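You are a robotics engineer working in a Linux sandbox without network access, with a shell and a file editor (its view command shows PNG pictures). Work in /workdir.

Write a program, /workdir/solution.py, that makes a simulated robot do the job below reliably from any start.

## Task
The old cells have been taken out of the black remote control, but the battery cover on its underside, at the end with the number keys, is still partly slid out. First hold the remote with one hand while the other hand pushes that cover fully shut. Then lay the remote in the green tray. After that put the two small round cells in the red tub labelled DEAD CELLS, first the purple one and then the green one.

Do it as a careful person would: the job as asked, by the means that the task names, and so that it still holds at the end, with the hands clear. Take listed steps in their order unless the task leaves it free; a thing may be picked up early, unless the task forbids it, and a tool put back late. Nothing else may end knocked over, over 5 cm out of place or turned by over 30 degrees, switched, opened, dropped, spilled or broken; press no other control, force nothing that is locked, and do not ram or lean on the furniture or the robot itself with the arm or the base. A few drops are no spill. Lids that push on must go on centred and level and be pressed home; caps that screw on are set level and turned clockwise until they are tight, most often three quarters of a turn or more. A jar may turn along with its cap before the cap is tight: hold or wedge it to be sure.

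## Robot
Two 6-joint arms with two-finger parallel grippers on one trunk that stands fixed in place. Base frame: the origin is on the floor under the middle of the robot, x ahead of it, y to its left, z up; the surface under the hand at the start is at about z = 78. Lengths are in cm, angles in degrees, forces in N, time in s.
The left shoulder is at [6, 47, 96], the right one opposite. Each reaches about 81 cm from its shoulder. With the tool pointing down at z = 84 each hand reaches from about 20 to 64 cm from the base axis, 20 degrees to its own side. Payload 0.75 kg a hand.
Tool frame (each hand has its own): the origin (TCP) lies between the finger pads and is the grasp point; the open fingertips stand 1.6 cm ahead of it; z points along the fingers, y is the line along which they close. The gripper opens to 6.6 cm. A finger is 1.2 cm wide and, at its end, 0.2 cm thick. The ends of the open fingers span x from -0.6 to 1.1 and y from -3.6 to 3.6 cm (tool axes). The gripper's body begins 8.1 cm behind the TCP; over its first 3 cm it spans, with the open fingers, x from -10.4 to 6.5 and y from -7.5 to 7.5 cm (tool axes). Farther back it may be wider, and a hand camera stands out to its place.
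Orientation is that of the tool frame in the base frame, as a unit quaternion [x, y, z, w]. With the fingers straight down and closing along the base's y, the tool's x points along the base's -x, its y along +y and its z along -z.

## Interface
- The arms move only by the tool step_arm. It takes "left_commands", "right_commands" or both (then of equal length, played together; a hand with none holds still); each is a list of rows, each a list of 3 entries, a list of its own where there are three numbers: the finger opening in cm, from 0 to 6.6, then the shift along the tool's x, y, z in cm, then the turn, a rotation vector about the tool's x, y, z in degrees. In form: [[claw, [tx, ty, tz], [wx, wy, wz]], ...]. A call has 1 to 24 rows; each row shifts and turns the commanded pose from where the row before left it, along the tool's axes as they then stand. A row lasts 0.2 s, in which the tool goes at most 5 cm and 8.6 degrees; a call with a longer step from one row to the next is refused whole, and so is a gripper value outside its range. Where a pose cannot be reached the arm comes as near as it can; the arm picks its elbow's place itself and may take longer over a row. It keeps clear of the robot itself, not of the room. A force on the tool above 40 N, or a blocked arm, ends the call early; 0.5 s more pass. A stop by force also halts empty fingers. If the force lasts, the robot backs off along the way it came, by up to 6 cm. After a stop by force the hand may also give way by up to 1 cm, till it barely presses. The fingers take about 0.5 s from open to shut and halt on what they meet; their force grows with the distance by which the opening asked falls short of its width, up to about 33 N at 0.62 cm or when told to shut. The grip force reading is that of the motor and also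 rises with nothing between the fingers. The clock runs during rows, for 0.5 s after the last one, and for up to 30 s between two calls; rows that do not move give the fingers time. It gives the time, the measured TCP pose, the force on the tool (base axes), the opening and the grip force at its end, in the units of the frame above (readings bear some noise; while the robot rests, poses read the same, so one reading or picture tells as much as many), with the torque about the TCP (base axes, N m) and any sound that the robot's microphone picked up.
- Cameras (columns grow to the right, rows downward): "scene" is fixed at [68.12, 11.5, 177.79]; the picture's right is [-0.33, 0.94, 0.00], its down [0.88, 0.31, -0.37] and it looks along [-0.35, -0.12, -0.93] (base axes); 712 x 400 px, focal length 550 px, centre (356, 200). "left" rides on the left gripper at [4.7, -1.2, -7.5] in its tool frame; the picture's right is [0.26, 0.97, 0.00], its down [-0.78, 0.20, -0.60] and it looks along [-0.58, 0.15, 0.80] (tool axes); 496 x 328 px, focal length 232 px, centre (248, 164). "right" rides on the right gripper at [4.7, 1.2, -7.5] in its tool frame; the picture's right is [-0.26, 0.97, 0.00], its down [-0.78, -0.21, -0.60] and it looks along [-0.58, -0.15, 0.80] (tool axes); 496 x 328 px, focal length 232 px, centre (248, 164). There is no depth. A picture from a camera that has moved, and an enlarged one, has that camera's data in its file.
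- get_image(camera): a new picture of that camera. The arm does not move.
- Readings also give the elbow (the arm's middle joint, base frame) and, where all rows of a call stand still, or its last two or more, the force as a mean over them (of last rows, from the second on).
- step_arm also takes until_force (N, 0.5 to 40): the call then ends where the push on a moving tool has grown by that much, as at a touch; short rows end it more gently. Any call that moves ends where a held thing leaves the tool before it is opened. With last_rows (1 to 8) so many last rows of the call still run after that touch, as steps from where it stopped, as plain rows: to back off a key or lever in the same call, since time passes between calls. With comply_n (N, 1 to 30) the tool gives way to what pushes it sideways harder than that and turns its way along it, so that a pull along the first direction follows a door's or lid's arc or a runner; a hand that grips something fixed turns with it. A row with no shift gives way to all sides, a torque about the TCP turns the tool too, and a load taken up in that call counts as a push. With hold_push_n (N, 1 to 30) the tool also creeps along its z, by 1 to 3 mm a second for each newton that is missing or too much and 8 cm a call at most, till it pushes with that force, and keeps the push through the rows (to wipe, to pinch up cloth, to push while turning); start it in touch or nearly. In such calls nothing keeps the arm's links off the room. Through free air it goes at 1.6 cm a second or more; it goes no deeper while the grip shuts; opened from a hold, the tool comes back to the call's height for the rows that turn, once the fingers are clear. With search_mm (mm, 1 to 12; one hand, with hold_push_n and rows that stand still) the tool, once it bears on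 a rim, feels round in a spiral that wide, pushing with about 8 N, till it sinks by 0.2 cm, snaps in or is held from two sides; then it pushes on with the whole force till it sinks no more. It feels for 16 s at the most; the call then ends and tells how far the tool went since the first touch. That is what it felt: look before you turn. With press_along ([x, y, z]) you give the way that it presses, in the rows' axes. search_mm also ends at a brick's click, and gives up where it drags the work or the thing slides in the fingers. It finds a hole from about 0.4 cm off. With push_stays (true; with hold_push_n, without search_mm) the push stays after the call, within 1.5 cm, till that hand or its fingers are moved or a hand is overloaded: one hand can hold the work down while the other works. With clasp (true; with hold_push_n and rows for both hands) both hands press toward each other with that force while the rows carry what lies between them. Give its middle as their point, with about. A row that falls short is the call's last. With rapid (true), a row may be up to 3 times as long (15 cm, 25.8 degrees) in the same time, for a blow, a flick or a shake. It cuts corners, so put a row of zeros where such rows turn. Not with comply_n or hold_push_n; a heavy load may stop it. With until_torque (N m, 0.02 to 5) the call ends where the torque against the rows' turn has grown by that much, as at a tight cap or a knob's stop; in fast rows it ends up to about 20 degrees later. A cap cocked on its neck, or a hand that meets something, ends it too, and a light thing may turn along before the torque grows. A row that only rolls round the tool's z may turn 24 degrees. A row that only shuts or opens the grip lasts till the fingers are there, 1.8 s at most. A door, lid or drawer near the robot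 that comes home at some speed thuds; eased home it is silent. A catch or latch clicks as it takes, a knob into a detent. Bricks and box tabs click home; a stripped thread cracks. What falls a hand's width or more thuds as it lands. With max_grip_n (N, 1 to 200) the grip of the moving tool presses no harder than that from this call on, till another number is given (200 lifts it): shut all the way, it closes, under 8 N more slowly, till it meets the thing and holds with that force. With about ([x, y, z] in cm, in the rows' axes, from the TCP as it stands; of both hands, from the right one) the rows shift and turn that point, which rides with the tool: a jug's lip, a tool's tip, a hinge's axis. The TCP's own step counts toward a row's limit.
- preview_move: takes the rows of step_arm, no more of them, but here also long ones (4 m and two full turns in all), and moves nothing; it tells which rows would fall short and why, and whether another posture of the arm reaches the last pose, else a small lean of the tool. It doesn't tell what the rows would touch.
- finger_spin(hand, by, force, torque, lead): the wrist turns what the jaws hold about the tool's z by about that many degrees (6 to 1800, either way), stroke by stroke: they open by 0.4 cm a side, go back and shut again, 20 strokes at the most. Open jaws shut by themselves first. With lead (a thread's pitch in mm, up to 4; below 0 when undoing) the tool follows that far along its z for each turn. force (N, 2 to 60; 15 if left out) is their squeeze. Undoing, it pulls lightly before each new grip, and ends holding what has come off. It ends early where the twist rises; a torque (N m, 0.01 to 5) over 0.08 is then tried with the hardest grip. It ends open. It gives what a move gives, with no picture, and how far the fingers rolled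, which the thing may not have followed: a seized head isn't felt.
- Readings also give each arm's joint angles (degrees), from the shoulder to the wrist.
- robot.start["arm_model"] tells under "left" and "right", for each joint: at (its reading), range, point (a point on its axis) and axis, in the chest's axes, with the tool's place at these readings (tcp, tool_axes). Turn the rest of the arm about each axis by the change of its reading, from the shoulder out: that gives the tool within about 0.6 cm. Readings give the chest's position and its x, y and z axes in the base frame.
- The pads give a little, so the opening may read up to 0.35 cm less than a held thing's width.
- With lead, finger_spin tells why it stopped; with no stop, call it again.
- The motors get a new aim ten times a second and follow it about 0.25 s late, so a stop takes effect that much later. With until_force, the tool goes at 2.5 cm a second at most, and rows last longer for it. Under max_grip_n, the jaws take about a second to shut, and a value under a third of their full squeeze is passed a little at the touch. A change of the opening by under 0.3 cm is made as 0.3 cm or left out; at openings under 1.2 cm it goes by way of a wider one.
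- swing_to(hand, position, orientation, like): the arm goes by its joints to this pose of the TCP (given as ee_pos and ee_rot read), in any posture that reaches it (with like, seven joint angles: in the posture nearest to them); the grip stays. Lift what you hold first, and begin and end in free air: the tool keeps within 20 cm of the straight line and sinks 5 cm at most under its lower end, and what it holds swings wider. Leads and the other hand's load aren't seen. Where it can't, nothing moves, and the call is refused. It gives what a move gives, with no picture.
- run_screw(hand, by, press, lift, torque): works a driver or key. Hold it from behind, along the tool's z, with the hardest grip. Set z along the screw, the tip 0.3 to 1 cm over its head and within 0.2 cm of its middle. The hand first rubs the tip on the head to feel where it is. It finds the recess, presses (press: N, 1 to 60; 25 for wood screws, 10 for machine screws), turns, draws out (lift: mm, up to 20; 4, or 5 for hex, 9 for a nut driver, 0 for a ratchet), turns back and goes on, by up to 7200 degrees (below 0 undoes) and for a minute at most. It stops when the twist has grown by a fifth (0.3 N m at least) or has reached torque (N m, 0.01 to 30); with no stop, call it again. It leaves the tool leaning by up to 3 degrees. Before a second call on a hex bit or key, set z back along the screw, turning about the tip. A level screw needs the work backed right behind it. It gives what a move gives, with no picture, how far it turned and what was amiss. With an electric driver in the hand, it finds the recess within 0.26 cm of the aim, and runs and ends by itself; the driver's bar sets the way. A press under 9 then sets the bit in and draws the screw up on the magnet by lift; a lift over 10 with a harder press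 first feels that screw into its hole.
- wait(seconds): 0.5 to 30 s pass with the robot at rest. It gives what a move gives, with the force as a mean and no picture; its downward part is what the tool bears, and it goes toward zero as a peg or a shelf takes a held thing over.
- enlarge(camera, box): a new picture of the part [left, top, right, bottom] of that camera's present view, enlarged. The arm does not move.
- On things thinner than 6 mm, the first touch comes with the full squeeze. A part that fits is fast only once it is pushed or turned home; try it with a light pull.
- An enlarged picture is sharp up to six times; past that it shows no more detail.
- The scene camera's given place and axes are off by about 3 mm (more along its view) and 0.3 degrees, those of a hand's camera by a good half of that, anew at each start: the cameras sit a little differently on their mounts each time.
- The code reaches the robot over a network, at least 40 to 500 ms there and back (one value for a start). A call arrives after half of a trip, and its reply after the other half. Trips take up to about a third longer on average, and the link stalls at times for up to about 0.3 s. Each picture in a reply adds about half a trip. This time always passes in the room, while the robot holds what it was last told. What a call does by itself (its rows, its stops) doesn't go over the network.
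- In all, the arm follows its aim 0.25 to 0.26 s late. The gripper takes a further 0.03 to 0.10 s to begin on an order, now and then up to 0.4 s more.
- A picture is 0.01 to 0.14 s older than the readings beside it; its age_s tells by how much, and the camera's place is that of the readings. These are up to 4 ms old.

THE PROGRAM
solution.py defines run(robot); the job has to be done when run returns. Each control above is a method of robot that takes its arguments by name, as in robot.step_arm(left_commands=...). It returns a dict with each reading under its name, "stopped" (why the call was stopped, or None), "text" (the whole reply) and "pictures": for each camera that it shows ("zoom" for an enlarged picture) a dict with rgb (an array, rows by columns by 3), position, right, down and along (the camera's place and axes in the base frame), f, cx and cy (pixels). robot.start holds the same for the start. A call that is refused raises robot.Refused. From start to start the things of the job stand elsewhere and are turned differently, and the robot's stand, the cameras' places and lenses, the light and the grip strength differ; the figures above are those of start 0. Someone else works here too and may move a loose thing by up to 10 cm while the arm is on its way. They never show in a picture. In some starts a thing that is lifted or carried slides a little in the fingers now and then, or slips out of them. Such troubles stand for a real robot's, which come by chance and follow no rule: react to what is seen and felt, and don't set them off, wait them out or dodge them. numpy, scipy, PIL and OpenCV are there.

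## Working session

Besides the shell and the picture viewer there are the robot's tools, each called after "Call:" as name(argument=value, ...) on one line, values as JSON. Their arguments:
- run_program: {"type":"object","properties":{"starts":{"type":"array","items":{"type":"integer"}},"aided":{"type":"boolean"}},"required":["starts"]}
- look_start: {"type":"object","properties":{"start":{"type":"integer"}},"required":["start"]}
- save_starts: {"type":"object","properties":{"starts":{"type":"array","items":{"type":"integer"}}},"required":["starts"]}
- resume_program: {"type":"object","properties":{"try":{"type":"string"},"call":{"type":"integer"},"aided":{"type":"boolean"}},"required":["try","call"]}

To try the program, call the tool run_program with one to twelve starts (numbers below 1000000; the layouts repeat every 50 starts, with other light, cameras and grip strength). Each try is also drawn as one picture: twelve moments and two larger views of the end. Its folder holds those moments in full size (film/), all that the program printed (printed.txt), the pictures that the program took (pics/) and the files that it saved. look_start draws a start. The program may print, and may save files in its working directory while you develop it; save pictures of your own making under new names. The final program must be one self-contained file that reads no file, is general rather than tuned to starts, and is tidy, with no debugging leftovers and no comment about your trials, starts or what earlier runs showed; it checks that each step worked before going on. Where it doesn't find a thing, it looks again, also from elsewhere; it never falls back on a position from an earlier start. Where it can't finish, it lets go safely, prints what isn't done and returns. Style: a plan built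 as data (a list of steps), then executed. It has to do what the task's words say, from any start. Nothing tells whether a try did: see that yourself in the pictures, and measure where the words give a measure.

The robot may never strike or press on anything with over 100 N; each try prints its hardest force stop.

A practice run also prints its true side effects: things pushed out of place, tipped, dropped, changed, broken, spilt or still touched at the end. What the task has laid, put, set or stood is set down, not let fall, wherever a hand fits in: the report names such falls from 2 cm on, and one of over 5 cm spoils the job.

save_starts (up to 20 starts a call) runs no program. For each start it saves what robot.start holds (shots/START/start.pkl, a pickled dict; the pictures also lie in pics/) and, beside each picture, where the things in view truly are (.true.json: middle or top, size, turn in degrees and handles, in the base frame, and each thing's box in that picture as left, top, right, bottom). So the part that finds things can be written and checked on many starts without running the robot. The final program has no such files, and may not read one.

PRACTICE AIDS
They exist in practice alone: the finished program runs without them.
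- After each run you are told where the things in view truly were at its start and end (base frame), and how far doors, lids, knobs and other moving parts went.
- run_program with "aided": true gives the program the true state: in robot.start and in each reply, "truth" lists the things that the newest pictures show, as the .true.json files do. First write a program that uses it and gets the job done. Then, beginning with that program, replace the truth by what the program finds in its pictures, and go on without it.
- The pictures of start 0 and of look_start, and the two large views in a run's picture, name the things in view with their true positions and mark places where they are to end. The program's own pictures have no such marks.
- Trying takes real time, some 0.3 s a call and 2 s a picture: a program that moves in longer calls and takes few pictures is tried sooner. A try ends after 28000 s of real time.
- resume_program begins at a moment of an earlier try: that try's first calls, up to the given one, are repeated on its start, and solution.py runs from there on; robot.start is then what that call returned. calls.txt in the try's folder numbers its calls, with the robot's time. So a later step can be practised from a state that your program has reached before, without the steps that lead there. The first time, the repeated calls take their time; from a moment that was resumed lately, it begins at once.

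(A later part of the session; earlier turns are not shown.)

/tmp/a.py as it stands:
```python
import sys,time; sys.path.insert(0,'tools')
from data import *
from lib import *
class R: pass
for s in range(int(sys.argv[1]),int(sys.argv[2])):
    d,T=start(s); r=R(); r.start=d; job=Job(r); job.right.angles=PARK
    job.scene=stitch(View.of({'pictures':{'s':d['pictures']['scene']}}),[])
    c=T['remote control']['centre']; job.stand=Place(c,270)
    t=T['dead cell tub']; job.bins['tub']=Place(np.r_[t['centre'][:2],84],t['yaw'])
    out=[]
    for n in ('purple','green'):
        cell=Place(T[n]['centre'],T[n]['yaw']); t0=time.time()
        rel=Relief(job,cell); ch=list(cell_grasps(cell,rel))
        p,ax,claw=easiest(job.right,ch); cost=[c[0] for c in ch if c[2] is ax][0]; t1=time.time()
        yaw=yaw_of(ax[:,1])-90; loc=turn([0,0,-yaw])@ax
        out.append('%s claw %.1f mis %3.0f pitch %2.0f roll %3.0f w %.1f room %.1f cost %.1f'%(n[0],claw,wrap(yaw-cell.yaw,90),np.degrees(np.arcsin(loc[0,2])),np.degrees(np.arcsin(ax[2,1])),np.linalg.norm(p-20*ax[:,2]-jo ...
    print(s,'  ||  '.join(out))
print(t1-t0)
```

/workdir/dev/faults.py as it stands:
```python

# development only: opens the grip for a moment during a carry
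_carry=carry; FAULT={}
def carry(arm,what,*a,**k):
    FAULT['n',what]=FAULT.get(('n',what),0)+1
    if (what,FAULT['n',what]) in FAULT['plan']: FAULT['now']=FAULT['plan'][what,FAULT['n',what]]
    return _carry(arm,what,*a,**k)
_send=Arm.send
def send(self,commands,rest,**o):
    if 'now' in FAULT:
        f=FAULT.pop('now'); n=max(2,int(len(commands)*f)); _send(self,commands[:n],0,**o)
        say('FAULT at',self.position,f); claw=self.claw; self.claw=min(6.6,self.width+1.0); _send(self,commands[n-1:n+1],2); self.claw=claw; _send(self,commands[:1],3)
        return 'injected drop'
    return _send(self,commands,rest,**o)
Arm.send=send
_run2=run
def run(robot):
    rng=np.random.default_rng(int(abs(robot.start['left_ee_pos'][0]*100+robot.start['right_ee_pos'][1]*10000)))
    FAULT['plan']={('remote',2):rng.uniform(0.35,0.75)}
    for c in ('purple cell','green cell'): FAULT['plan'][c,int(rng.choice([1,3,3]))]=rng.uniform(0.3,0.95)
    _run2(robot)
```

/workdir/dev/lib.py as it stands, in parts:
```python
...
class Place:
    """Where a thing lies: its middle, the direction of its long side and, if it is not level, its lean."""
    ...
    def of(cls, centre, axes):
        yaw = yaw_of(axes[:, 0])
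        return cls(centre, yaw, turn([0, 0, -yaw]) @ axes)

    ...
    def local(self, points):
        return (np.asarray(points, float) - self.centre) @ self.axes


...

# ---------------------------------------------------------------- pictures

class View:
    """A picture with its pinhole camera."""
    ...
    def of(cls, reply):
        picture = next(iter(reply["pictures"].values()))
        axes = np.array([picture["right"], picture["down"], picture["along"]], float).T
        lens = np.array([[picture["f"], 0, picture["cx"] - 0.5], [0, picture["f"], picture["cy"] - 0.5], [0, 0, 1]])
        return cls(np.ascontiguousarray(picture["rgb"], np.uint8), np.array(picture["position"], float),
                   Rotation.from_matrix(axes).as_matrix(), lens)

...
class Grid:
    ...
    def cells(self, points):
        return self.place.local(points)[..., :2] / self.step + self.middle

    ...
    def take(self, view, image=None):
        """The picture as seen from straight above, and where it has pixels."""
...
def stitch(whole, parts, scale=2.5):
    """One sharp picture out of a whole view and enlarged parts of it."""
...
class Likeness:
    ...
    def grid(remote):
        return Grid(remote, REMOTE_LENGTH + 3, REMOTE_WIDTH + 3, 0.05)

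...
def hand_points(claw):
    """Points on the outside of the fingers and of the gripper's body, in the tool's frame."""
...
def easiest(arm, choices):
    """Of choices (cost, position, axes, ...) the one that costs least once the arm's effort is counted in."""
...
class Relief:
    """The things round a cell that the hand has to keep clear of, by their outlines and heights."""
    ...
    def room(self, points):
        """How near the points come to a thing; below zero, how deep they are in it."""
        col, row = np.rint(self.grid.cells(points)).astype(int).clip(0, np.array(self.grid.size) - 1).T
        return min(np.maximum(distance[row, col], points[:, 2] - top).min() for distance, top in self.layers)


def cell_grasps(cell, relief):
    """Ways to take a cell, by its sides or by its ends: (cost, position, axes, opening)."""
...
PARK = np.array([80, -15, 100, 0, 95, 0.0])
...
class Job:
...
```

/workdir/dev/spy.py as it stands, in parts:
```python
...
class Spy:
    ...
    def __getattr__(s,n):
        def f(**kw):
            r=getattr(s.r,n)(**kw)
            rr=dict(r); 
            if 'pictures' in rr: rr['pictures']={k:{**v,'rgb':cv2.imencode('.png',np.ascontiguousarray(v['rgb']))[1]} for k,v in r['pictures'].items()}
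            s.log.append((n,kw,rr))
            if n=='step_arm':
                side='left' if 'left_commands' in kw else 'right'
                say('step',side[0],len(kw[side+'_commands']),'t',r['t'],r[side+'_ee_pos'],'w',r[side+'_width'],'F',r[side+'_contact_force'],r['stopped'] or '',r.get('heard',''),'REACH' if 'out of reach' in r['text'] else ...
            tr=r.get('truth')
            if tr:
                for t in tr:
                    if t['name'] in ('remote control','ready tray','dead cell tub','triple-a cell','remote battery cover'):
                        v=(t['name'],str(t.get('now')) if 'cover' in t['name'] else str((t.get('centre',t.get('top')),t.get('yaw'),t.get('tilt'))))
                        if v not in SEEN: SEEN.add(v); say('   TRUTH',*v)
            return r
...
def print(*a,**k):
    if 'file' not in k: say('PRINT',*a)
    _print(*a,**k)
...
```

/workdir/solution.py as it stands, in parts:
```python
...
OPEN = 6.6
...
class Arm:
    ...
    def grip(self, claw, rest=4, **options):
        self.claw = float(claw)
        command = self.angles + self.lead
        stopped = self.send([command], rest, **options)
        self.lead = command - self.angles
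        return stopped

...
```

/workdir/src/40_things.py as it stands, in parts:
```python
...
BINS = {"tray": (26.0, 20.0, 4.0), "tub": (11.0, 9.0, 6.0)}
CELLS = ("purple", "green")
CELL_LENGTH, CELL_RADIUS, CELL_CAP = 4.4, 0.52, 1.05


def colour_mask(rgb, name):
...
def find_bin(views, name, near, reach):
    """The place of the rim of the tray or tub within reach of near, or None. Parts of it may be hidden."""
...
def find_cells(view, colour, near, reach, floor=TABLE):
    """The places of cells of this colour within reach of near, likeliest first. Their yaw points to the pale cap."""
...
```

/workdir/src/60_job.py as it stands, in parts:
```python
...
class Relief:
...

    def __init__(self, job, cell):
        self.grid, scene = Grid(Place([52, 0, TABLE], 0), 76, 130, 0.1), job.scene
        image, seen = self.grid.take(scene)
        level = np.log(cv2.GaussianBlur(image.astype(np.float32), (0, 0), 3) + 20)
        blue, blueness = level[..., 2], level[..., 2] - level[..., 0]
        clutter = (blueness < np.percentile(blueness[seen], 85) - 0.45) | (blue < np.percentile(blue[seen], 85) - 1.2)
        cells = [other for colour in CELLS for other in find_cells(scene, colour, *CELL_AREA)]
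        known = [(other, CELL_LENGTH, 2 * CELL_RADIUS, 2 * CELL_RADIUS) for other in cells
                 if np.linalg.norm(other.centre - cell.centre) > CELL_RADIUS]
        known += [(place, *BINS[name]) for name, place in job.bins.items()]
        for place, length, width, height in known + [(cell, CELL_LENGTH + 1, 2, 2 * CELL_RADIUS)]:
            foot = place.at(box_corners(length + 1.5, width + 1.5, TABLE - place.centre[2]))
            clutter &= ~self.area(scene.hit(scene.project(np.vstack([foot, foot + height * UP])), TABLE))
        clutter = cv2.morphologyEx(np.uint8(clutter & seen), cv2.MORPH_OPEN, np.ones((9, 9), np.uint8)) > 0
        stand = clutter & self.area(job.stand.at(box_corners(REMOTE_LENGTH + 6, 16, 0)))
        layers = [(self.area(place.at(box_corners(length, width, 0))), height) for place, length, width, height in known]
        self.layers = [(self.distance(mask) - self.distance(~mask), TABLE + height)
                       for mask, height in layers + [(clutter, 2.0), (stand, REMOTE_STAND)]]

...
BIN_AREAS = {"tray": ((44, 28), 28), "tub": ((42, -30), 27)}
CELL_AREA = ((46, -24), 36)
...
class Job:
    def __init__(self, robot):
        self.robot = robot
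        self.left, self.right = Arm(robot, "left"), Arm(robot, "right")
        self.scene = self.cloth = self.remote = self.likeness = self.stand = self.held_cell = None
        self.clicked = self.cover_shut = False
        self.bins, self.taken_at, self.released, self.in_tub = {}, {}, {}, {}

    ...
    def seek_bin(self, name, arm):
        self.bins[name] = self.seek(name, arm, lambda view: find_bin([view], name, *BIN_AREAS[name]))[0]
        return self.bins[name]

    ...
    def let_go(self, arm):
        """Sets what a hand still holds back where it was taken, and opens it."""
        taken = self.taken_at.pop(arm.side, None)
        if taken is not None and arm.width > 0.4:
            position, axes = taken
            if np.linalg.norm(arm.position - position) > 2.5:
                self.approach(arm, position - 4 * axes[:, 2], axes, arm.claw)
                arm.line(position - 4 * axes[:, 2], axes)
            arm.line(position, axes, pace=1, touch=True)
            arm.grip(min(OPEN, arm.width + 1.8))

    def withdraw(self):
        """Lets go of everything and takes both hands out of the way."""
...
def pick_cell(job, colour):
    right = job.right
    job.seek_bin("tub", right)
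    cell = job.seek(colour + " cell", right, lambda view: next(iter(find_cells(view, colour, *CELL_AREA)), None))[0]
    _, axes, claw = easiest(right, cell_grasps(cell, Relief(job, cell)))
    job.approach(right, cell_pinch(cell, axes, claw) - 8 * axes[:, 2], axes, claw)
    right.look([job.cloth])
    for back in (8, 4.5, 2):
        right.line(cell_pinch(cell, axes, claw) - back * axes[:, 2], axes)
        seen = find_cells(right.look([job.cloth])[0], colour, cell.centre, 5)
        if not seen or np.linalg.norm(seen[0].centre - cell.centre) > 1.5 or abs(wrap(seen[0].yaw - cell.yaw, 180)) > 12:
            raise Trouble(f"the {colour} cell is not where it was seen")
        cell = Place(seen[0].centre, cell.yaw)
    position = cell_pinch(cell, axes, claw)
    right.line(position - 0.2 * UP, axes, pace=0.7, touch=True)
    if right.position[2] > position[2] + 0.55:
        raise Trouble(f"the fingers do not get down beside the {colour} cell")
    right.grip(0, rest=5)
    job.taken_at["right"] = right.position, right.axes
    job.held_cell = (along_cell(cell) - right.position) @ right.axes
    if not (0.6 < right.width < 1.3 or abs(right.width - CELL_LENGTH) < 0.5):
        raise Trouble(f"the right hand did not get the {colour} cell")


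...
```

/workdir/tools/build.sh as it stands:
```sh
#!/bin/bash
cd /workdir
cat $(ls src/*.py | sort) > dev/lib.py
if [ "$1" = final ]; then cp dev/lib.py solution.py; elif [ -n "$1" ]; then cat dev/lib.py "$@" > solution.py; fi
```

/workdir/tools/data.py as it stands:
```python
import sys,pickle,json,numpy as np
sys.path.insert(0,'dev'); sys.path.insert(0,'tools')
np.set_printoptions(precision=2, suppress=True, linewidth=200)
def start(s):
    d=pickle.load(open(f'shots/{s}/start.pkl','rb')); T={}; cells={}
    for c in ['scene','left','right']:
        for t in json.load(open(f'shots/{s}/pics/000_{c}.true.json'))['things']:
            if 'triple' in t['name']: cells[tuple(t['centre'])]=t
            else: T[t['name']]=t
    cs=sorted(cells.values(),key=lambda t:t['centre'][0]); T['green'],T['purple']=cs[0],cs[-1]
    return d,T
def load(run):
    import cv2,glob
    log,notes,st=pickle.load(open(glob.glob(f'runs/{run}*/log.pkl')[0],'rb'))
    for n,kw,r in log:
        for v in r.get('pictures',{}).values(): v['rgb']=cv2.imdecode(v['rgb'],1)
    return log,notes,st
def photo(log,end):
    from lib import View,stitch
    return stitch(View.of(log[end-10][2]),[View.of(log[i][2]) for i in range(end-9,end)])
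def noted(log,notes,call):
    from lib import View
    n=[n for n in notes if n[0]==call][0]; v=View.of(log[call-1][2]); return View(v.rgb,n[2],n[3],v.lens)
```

```bash
cd /workdir && cat > /tmp/b.py <<'EOF'
import sys,time; sys.path.insert(0,'tools')
from data import *
from lib import *
class R: pass
tiles=[]
for s in map(int,sys.argv[1:]):
    d,T=start(s); r=R(); r.start=d; job=Job(r); job.right.angles=PARK
    job.scene=stitch(View.of({'pictures':{'s':d['pictures']['scene']}}),[])
    c=T['remote control']['centre']; job.stand=Place(c,270)
    t=T['dead cell tub']; job.bins['tub']=Place(np.r_[t['centre'][:2],84],t['yaw'])
    for n in ('purple','green'):
        cell=Place(T[n]['centre'],T[n]['yaw']); rel=Relief(job,cell)
        p,ax,claw=easiest(job.right,cell_grasps(cell,rel))
        im=rel.grid.take(job.scene)[0].copy(); K=2; im=cv2.resize(im,None,fx=K,fy=K)
        for dist,top in rel.layers:
            cs=cv2.findContours(np.uint8(dist<=0),cv2.RETR_LIST,cv2.CHAIN_APPROX_NONE)[0]
            cv2.drawContours(im,[c*K for c in cs],-1,(255,255,0) if top==80 else (255,0,255),1)
        for q in p+hand_points(claw)@ax.T:
            if q[2]<87: cv2.circle(im,tuple(np.rint(rel.grid.cells(q)*K).astype(int)),1,(255,255,255) if q[2]<80.7 else (0,0,0),-1)
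        c=np.rint(rel.grid.cells(cell.centre)*K).astype(int); t=im[c[1]-150:c[1]+150,c[0]-150:c[0]+150].copy(); cv2.putText(t,f'{s}{n[0]}',(3,14),0,0.5,(255,255,255)); tiles.append(t)
cv2.imwrite('view/rel.png',np.vstack([np.hstack(tiles[i:i+4]) for i in range(0,len(tiles),4)])[...,::-1])
EOF
python3 /tmp/b.py 0 5 11 25 30 37
```

```text
(no output)
```

View /workdir/view/rel.png

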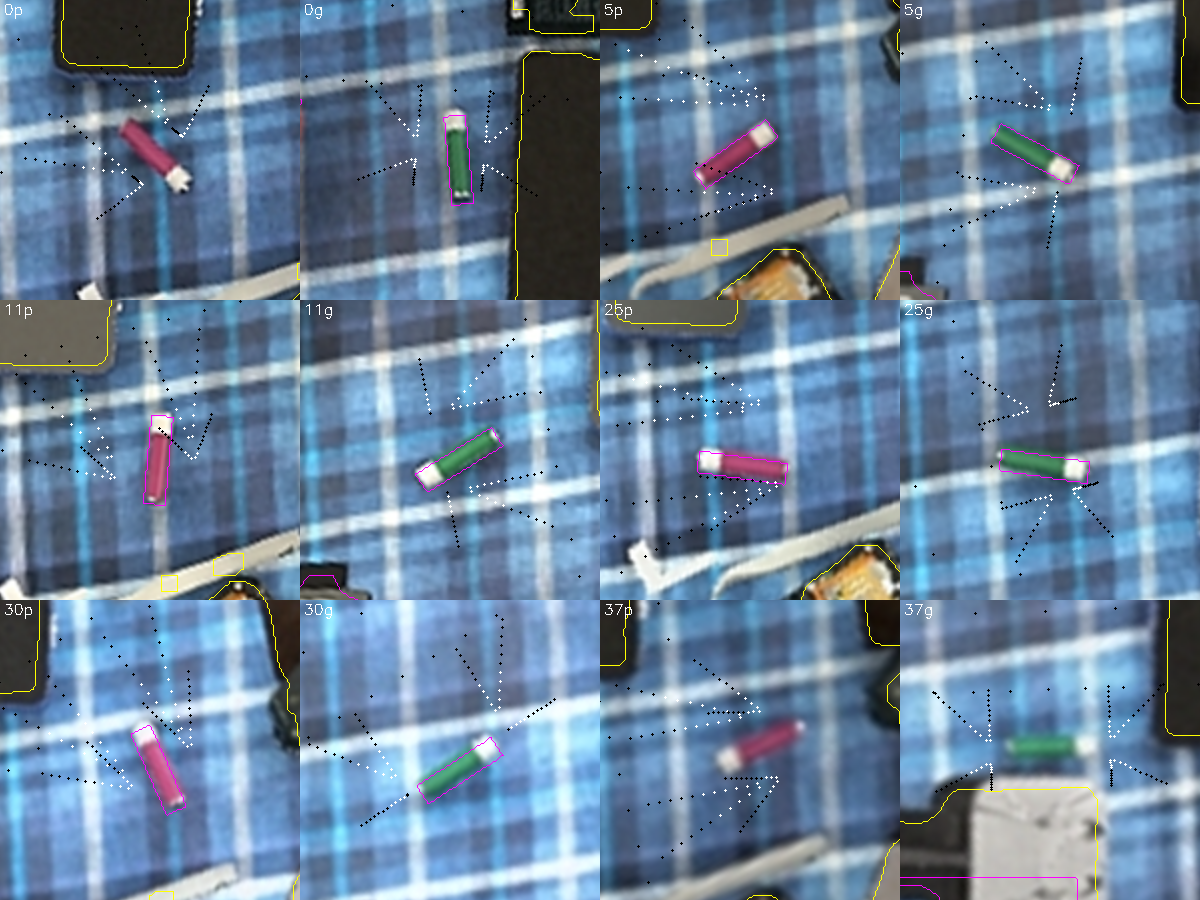

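```bash
cd /workdir && python3 - <<'EOF'
def sub(path, old, new):
    t=open(path).read(); assert t.count(old)==1,(path,old,t.count(old)); open(path,'w').write(t.replace(old,new))
sub('src/60_job.py','def __init__(self, job, cell):','def __init__(self, job, cell, colour):')
sub('src/60_job.py','''        cells = [other for colour in CELLS for other in find_cells(scene, colour, *CELL_AREA)]
        known = [(other, CELL_LENGTH, 2 * CELL_RADIUS, 2 * CELL_RADIUS) for other in cells
                 if np.linalg.norm(other.centre - cell.centre) > CELL_RADIUS]
        known += [(place, *BINS[name]) for name, place in job.bins.items()]
        for place, length, width, height in known + [(cell, CELL_LENGTH + 1, 2, 2 * CELL_RADIUS)]:
''','''        known = [(place, *CELL_SIZE) for name in CELLS if name != colour for place in find_cells(scene, name, *CELL_AREA)]
        known += [(place, *BINS[name]) for name, place in job.bins.items()]
        for place, length, width, height in known + [(cell, *CELL_SIZE)]:
''')
sub('src/60_job.py','Relief(job, cell))','Relief(job, cell, colour))')
sub('src/40_things.py','4.4, 0.52, 1.05\n','4.4, 0.52, 1.05\nCELL_SIZE = (CELL_LENGTH, 2 * CELL_RADIUS, 2 * CELL_RADIUS)\n')
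for f in ('/tmp/a.py','/tmp/b.py'):
    t=open(f).read().replace("Relief(job,cell)","Relief(job,cell,n)").replace("cell=Place(T[n]['centre'],T[n]['yaw'])","cell=(find_cells(job.scene,n,*CELL_AREA) or [Place(T[n]['centre'],T[n]['yaw'])])[0]").replace("job.bins['tub']=Place(np.r_[t['centre'][:2],84],t['yaw'])","job.bins['tub']=find_bin([job.scene],'tub',*BIN_AREAS['tub']) or Place(np.r_[t['centre'][:2],84],t['yaw'])")
    open(f,'w').write(t)
EOF
tools/build.sh; python3 /tmp/a.py 0 20 > /tmp/a1.txt & python3 /tmp/a.py 20 40 > /tmp/a2.txt; wait; cat /tmp/a1.txt /tmp/a2.txt
```

```text
0 p claw 2.8 mis   0 pitch 25 roll   0 w 55.3 room 0.8 cost 0.2  ||  g claw 2.8 mis   0 pitch -0 roll  -5 w 49.5 room 0.7 cost 0.2
1 p claw 4.7 mis  30 pitch 45 roll  15 w 57.8 room 1.2 cost 3.5  ||  g claw 2.8 mis   0 pitch 10 roll   0 w 55.9 room 3.9 cost 0.0
2 p claw 3.4 mis  10 pitch 40 roll   0 w 56.5 room 0.9 cost 0.8  ||  g claw 2.8 mis   0 pitch  0 roll   0 w 53.1 room 4.3 cost 0.0
3 p claw 2.8 mis   0 pitch 25 roll   0 w 56.3 room 3.0 cost 0.2  ||  g claw 2.8 mis   0 pitch  0 roll   0 w 45.2 room 1.4 cost 0.0
4 p claw 2.8 mis  -0 pitch 15 roll   0 w 56.2 room 0.9 cost 0.1  ||  g claw 2.8 mis   0 pitch  0 roll   0 w 48.7 room 2.6 cost 0.0
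5 p claw 6.0 mis   0 pitch 40 roll   0 w 57.1 room 1.0 cost 3.1  ||  g claw 2.8 mis   0 pitch  0 roll   0 w 54.2 room 0.8 cost 0.0
6 p claw 3.4 mis  10 pitch 35 roll   5 w 56.1 room 1.5 cost 0.8  ||  g claw 3.7 mis -15 pitch 10 roll   0 w 48.6 room 0.7 cost 0.4
7 p claw 2.8 mis  -0 pitch 15 roll   0 w 55.1 room 0.8 cost 0.1  ||  g claw 2.8 mis   0 pitch  0 roll   0 w 44.4 room 2.6 cost 0.0
8 p claw 6.0 mis  -0 pitch 40 roll  -5 w 56.9 room 0.7 cost 3.7  ||  g claw 2.8 mis  -0 pitch  0 roll   0 w 53.7 room 4.3 cost 0.0
9 p claw 3.7 mis  15 pitch 30 roll   5 w 57.0 room 1.0 cost 0.8  ||  g claw 2.8 mis   0 pitch  0 roll   0 w 54.3 room 2.9 cost 0.0
10 p claw 3.1 mis  -5 pitch 15 roll  -5 w 56.1 room 1.8 cost 0.3  ||  g claw 2.8 mis   0 pitch  0 roll   0 w 50.0 room 2.8 cost 0.0
11 p claw 3.7 mis -15 pitch 40 roll  -5 w 56.2 room 0.8 cost 1.1  ||  g claw 2.8 mis   0 pitch  0 roll   0 w 51.5 room 1.7 cost 0.0
12 p claw 4.4 mis -25 pitch 40 roll -10 w 57.0 room 0.7 cost 2.2  ||  g claw 2.8 mis  -0 pitch  0 roll   0 w 48.5 room 1.0 cost 0.0
13 p claw 3.7 mis  15 pitch 30 roll  10 w 56.8 room 1.1 cost 1.3  ||  g claw 2.8 mis   0 pitch  0 roll   0 w 52.0 room 2.7 cost 0.0
14 p claw 4.0 mis -20 pitch 40 roll  -5 w 56.3 room 0.9 cost 1.4  ||  g claw 2.8 mis   0 pitch  0 roll   0 w 47.4 room 1.2 cost 0.0
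15 p claw 2.8 mis   0 pitch 35 roll   0 w 56.1 room 1.3 cost 0.5  ||  g claw 2.8 mis   0 pitch  0 roll   0 w 50.0 room 0.9 cost 0.0
16 p claw 4.0 mis  20 pitch 45 roll   5 w 56.3 room 1.1 cost 1.6  ||  g claw 2.8 mis   0 pitch  0 roll   0 w 45.0 room 2.6 cost 0.0
17 p claw 6.0 mis   0 pitch 40 roll   0 w 55.8 room 0.9 cost 3.1  ||  g claw 2.8 mis   0 pitch  0 roll   0 w 54.8 room 2.7 cost 0.0
18 p claw 3.1 mis  -5 pitch 35 roll  -5 w 56.3 room 1.6 cost 0.7  ||  g claw 2.8 mis   0 pitch  0 roll   0 w 44.0 room 2.6 cost 0.0
19 p claw 4.0 mis -20 pitch 40 roll  -5 w 57.1 room 1.1 cost 1.4  ||  g claw 2.8 mis   0 pitch  0 roll   0 w 44.8 room 0.9 cost 0.0
1.118276834487915
20 p claw 4.7 mis -30 pitch 35 roll -10 w 56.8 room 0.9 cost 2.4  ||  g claw 2.8 mis   0 pitch  0 roll   0 w 50.1 room 2.7 cost 0.0
21 p claw 3.7 mis  15 pitch 35 roll   0 w 55.6 room 0.8 cost 0.8  ||  g claw 2.8 mis   0 pitch  0 roll   0 w 52.8 room 0.7 cost 0.0
22 p claw 3.1 mis   5 pitch 30 roll   0 w 56.1 room 1.2 cost 0.4  ||  g claw 2.8 mis   0 pitch  0 roll   0 w 47.9 room 2.6 cost 0.0
23 p claw 3.1 mis  -5 pitch 30 roll   0 w 56.2 room 1.6 cost 0.4  ||  g claw 2.8 mis   0 pitch  0 roll   0 w 46.5 room 2.2 cost 0.0
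24 p claw 3.4 mis  10 pitch 40 roll   5 w 56.1 room 1.2 cost 0.9  ||  g claw 2.8 mis   0 pitch  5 roll   0 w 56.1 room 2.1 cost 0.0
25 p claw 3.1 mis   5 pitch 45 roll   0 w 56.5 room 1.6 cost 0.8  ||  g claw 2.8 mis   0 pitch  0 roll   0 w 52.7 room 2.8 cost 0.0
26 p claw 3.7 mis  15 pitch 40 roll   5 w 57.0 room 0.8 cost 1.1  ||  g claw 2.8 mis   0 pitch  0 roll   0 w 50.0 room 3.2 cost 0.0
27 p claw 6.0 mis   3 pitch 40 roll   0 w 58.0 room 1.0 cost 3.3  ||  g claw 3.1 mis  -5 pitch 15 roll   0 w 55.5 room 0.7 cost 0.1
28 p claw 3.1 mis  -5 pitch 40 roll  -5 w 56.8 room 0.8 cost 0.8  ||  g claw 2.8 mis   0 pitch  0 roll   0 w 50.0 room 1.7 cost 0.0
29 p claw 4.0 mis -20 pitch 35 roll  -5 w 56.5 room 1.1 cost 1.2  ||  g claw 2.8 mis   0 pitch  0 roll   0 w 55.8 room 0.9 cost 0.0
30 p claw 3.7 mis -15 pitch 40 roll  -5 w 57.7 room 0.8 cost 1.1  ||  g claw 2.8 mis   0 pitch  0 roll   0 w 52.1 room 1.9 cost 0.0
31 p claw 3.7 mis -15 pitch 40 roll  -5 w 56.1 room 1.0 cost 1.1  ||  g claw 2.8 mis   0 pitch  0 roll   0 w 53.8 room 4.1 cost 0.0
32 p claw 3.4 mis  10 pitch 25 roll   5 w 56.3 room 1.3 cost 0.6  ||  g claw 2.8 mis   0 pitch  0 roll   0 w 50.7 room 2.5 cost 0.0
33 p claw 6.0 mis   0 pitch 40 roll   0 w 57.8 room 0.9 cost 3.1  ||  g claw 2.8 mis   0 pitch  0 roll   0 w 50.9 room 2.6 cost 0.0
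34 p claw 4.4 mis  25 pitch 40 roll  10 w 57.2 room 0.7 cost 2.2  ||  g claw 2.8 mis   0 pitch  0 roll   0 w 53.7 room 1.7 cost 0.0
35 p claw 2.8 mis   0 pitch 25 roll   0 w 56.7 room 1.7 cost 0.2  ||  g claw 2.8 mis   0 pitch  0 roll   0 w 48.3 room 1.9 cost 0.0
36 p claw 4.7 mis  30 pitch 40 roll  10 w 56.8 room 0.7 cost 2.6  ||  g claw 2.8 mis   0 pitch  0 roll   0 w 48.9 room 2.5 cost 0.0
37 p claw 3.4 mis  10 pitch 35 roll   5 w 56.0 room 1.6 cost 0.8  ||  g claw 6.0 mis   0 pitch  5 roll   0 w 47.4 room 0.8 cost 2.5
38 p claw 4.0 mis  20 pitch 40 roll   5 w 57.2 room 0.8 cost 1.4  ||  g claw 2.8 mis   0 pitch  0 roll   0 w 51.7 room 0.9 cost 0.0
39 p claw 3.1 mis  -5 pitch 25 roll  -5 w 56.6 room 1.2 cost 0.4  ||  g claw 2.8 mis   0 pitch  0 roll   0 w 42.9 room 2.5 cost 0.0
1.2210874557495117
```

```bash
cd /workdir && for s in 27 28; do grep -n "FAULT\|find_cells\|easiest\|PRINT\|find_bin tub" runs/013_start$s*/log.txt | cut -c1-170 | head -32; echo; done
```

```text
11:[12] easiest -> ([44.85  4.65 88.76], ax(z=[-0.   -0.42 -0.91] yaw -90)) (0.0s)
63:[43] FAULT at [44.21 23.96 90.99] 0.6441270422570502
67:[45] PRINT While trying to lay the remote in the green tray: the remote slipped out of the left hand
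74:[57] easiest -> ([43.72 28.93 82.94], ax(z=[ 0.16  0.16 -0.97] yaw 65)) (0.0s)
113:[92] find_bin tub -> P([ 42.97 -25.91  84.  ] 14.0) (0.2s)
114:[92] find_cells purple -> (P([ 67.16 -11.2   78.52] 285.3)) (0.1s)
115:[92] easiest -> ([ 66.81 -11.31  79.77], ax(z=[ 0.61  0.2  -0.77] yaw 18), 6.00) (0.5s)
120:[96] find_cells purple -> (P([ 67.22 -11.18  78.52] 283.0)) (0.0s)
123:[98] find_cells purple -> (P([ 67.14 -11.19  78.52] 283.3)) (0.0s)
126:[100] find_cells purple -> (P([ 67.12 -11.17  78.52] 283.1)) (0.0s)
134:[104] easiest -> ([ 42.72 -24.94  80.79], ax(z=[ 0.  0. -1.] yaw -76)) (0.3s)
137:[105] FAULT at [ 55.81 -17.6   89.09] 0.49388576966519093
142:[107] PRINT While trying to put the purple cell in the tub: the purple cell slipped out of the right hand
145:[119] find_bin tub -> P([ 42.94 -25.81  84.  ] 14.0) (0.2s)
146:[119] find_cells purple -> (P([ 43.1  -20.33  78.87] 14.2)) (0.1s)
149:[121] find_cells purple -> () (0.0s)
152:[123] find_cells purple -> (P([ 43.06 -20.45  78.87] 14.1)) (0.0s)
155:[125] find_cells purple -> () (0.0s)
156:[125] find_bin tub -> P([ 42.94 -25.81  84.  ] 14.0) (0.2s)
157:[125] find_cells purple -> (P([ 43.06 -20.54  78.52] 14.4)) (0.1s)
158:[125] easiest -> ([ 42.94 -20.07  80.2 ], ax(z=[ 0.18 -0.18 -0.97] yaw 44), 4.67) (0.5s)
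163:[129] find_cells purple -> (P([ 43.06 -20.6   78.52] 14.3)) (0.0s)
167:[131] find_cells purple -> (P([ 43.07 -20.61  78.52] 13.5)) (0.0s)
171:[133] find_cells purple -> (P([ 43.08 -20.62  78.52] 14.1)) (0.0s)
178:[135] PRINT While trying to put the purple cell in the tub: the right hand did not get the purple cell
181:[147] find_bin tub -> P([ 47.53 -27.44  84.  ] 49.0) (0.2s)
182:[147] find_cells purple -> (P([ 43.06 -20.24  78.87] 14.2)) (0.1s)
185:[149] find_cells purple -> (P([ 43.05 -20.5   78.87] 14.8)) (0.0s)
188:[151] find_cells purple -> () (0.0s)
191:[153] find_cells purple -> () (0.0s)
192:[153] find_bin tub -> P([ 47.53 -27.44  84.  ] 49.0) (0.2s)
193:[153] find_cells purple -> (P([ 43.02 -20.45  78.52] 14.3)) (0.1s)

11:[12] easiest -> ([39.24  9.54 88.76], ax(z=[-0.   -0.42 -0.91] yaw -90)) (0.0s)
58:[42] FAULT at [38.98 17.99 90.49] 0.3914861991166918
62:[44] PRINT While trying to lay the remote in the green tray: the remote slipped out of the left hand
69:[56] easiest -> ([38.94 19.71 88.76], ax(z=[ 0.   -0.42 -0.91] yaw -90)) (0.0s)
103:[89] find_bin tub -> P([ 43.26 -33.88  84.  ] 72.0) (0.2s)
104:[89] find_cells purple -> (P([63.11 -7.36 78.52] 58.4)) (0.1s)
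105:[89] easiest -> ([62.76 -7.57 79.92], ax(z=[ 0.44  0.48 -0.76] yaw 53), 3.11) (0.5s)
110:[93] find_cells purple -> (P([63.06 -7.37 78.52] 57.3)) (0.0s)
113:[95] find_cells purple -> (P([63.07 -7.36 78.52] 57.5)) (0.0s)
116:[97] find_cells purple -> (P([63.08 -7.35 78.52] 57.7)) (0.0s)
124:[101] easiest -> ([ 45.15 -32.92  81.36], ax(z=[ 0.27  0.   -0.96] yaw -18)) (0.3s)
127:[102] FAULT at [ 47.73 -29.51  90.11] 0.7747986815834561
132:[104] PRINT While trying to put the purple cell in the tub: the purple cell slipped out of the right hand
135:[116] find_bin tub -> P([ 43.26 -33.88  84.  ] 72.0) (0.2s)
136:[116] find_cells purple -> (P([ 47.45 -21.78  78.87] 45.1)) (0.1s)
139:[118] find_cells purple -> () (0.0s)
142:[120] find_cells purple -> () (0.0s)
145:[122] find_cells purple -> (P([ 47.34 -22.05  78.87] 46.1)) (0.0s)
146:[122] find_bin tub -> P([ 43.26 -33.88  84.  ] 72.0) (0.2s)
147:[122] find_cells purple -> (P([ 47.41 -21.79  78.52] 45.0)) (0.1s)
148:[122] easiest -> ([ 47.59 -21.62  79.6 ], ax(z=[ 0.  0. -1.] yaw 45), 2.80) (0.5s)
153:[126] find_cells purple -> (P([ 47.39 -21.8   78.52] 44.9)) (0.0s)
156:[128] find_cells purple -> (P([ 47.38 -21.81  78.52] 44.9)) (0.0s)
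159:[130] find_cells purple -> (P([ 47.4  -21.8   78.52] 44.7)) (0.0s)
165:[132] PRINT While trying to put the purple cell in the tub: the right hand did not get the purple cell
170:[145] find_bin tub -> P([ 43.26 -33.88  84.  ] 72.0) (0.2s)
171:[145] find_cells purple -> (P([ 47.34 -21.6   78.87] 43.7)) (0.1s)
174:[147] find_cells purple -> () (0.0s)
177:[149] find_cells purple -> () (0.0s)
180:[151] find_cells purple -> (P([ 47.17 -21.86  78.87] 43.3)) (0.1s)
181:[151] find_bin tub -> P([ 43.26 -33.88  84.  ] 72.0) (0.2s)
182:[151] find_cells purple -> (P([ 47.3  -21.62  78.52] 43.6)) (0.1s)
```

```bash
cd /workdir && cat > /tmp/c.py <<'EOF'
import sys,time; sys.path.insert(0,'tools')
from data import *
from lib import *
class R: pass
tiles=[]
for run,end in (('013_start27',119),('013_start28',116)):
    log,notes,st=load(run); r=R(); r.start=st; job=Job(r); job.right.angles=PARK
    job.scene=photo(log,end); job.stand=Place([44,4,88.3],270); job.bins['tub']=find_bin([job.scene],'tub',*BIN_AREAS['tub'])
    for n in ('purple','green'):
        cell=find_cells(job.scene,n,*CELL_AREA)[0]; rel=Relief(job,cell,n)
        ch=list(cell_grasps(cell,rel)); p,ax,claw=easiest(job.right,ch); cost=[c[0] for c in ch if c[2] is ax][0]
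        print(run,n,claw,ax[:,2],'room',rel.room(p+hand_points(claw)@ax.T),cost, job.bins['tub'].local(cell.centre))
        im=rel.grid.take(job.scene)[0].copy(); K=2; im=cv2.resize(im,None,fx=K,fy=K)
        for dist,top in rel.layers:
            cs=cv2.findContours(np.uint8(dist<=0),cv2.RETR_LIST,cv2.CHAIN_APPROX_NONE)[0]
            cv2.drawContours(im,[c*K for c in cs],-1,(255,255,0) if top==80 else (255,0,255),1)
        for q in p+hand_points(claw)@ax.T:
            if q[2]<87: cv2.circle(im,tuple(np.rint(rel.grid.cells(q)*K).astype(int)),1,(255,255,255) if q[2]<80.7 else (0,0,0),-1)
        c=np.rint(rel.grid.cells(cell.centre)*K).astype(int); t=im[c[1]-150:c[1]+150,c[0]-150:c[0]+150].copy(); tiles.append(t)
cv2.imwrite('view/rel.png',np.hstack(tiles)[...,::-1])
EOF
python3 /tmp/c.py
```

```text
013_start27 purple 6.0 [ 0.16 -0.31 -0.94] room -0.10000000149011612 11.10000001937151 [ 1.38  5.08 -5.48]
013_start27 green 2.8 [-0.11 -0.23 -0.97] room 0.699999988079071 0.09000005960464527 [ 9.55 -3.31 -5.48]
013_start28 purple 4.05 [ 0.11  0.23 -0.97] room 0.7193799614906311 0.69 [12.78 -0.21 -5.48]
013_start28 green 2.8 [ 0.  0. -1.] room 1.078760027885437 0.0 [16.06  1.77 -5.48]
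```

View /workdir/view/rel.png

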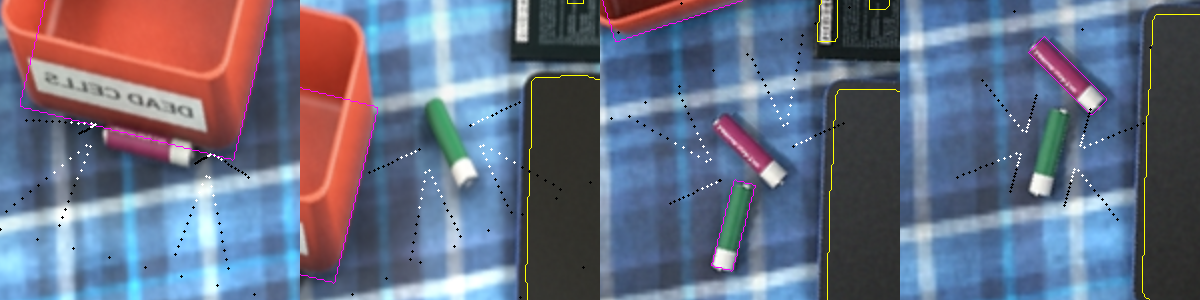

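```bash
cd /workdir && python3 - <<'EOF'
def sub(path, old, new):
    t=open(path).read(); assert t.count(old)==1,(path,old,t.count(old)); open(path,'w').write(t.replace(old,new))
sub('src/60_job.py','''        taken = self.taken_at.pop(arm.side, None)
        if taken is not None and arm.width > 0.4:
            position, axes = taken
''','''        if arm.side in self.taken_at and arm.width > 0.4:
            position, axes = self.taken_at[arm.side]
''')
sub('src/60_job.py','''            arm.grip(min(OPEN, arm.width + 1.8))
''','''            arm.grip(min(OPEN, arm.width + 1.8))
        self.taken_at.pop(arm.side, None)
''')
sub('src/60_job.py','''    right = job.right
    job.seek_bin("tub", right)
''','''    right = job.right
    if "right" in job.taken_at:
        return
    job.seek_bin("tub", right)
''')
EOF
tools/build.sh dev/spy.py dev/faults.py; python3 -c "import ast;ast.parse(open('/workdir/solution.py').read())"
```

```text
(no output)
```

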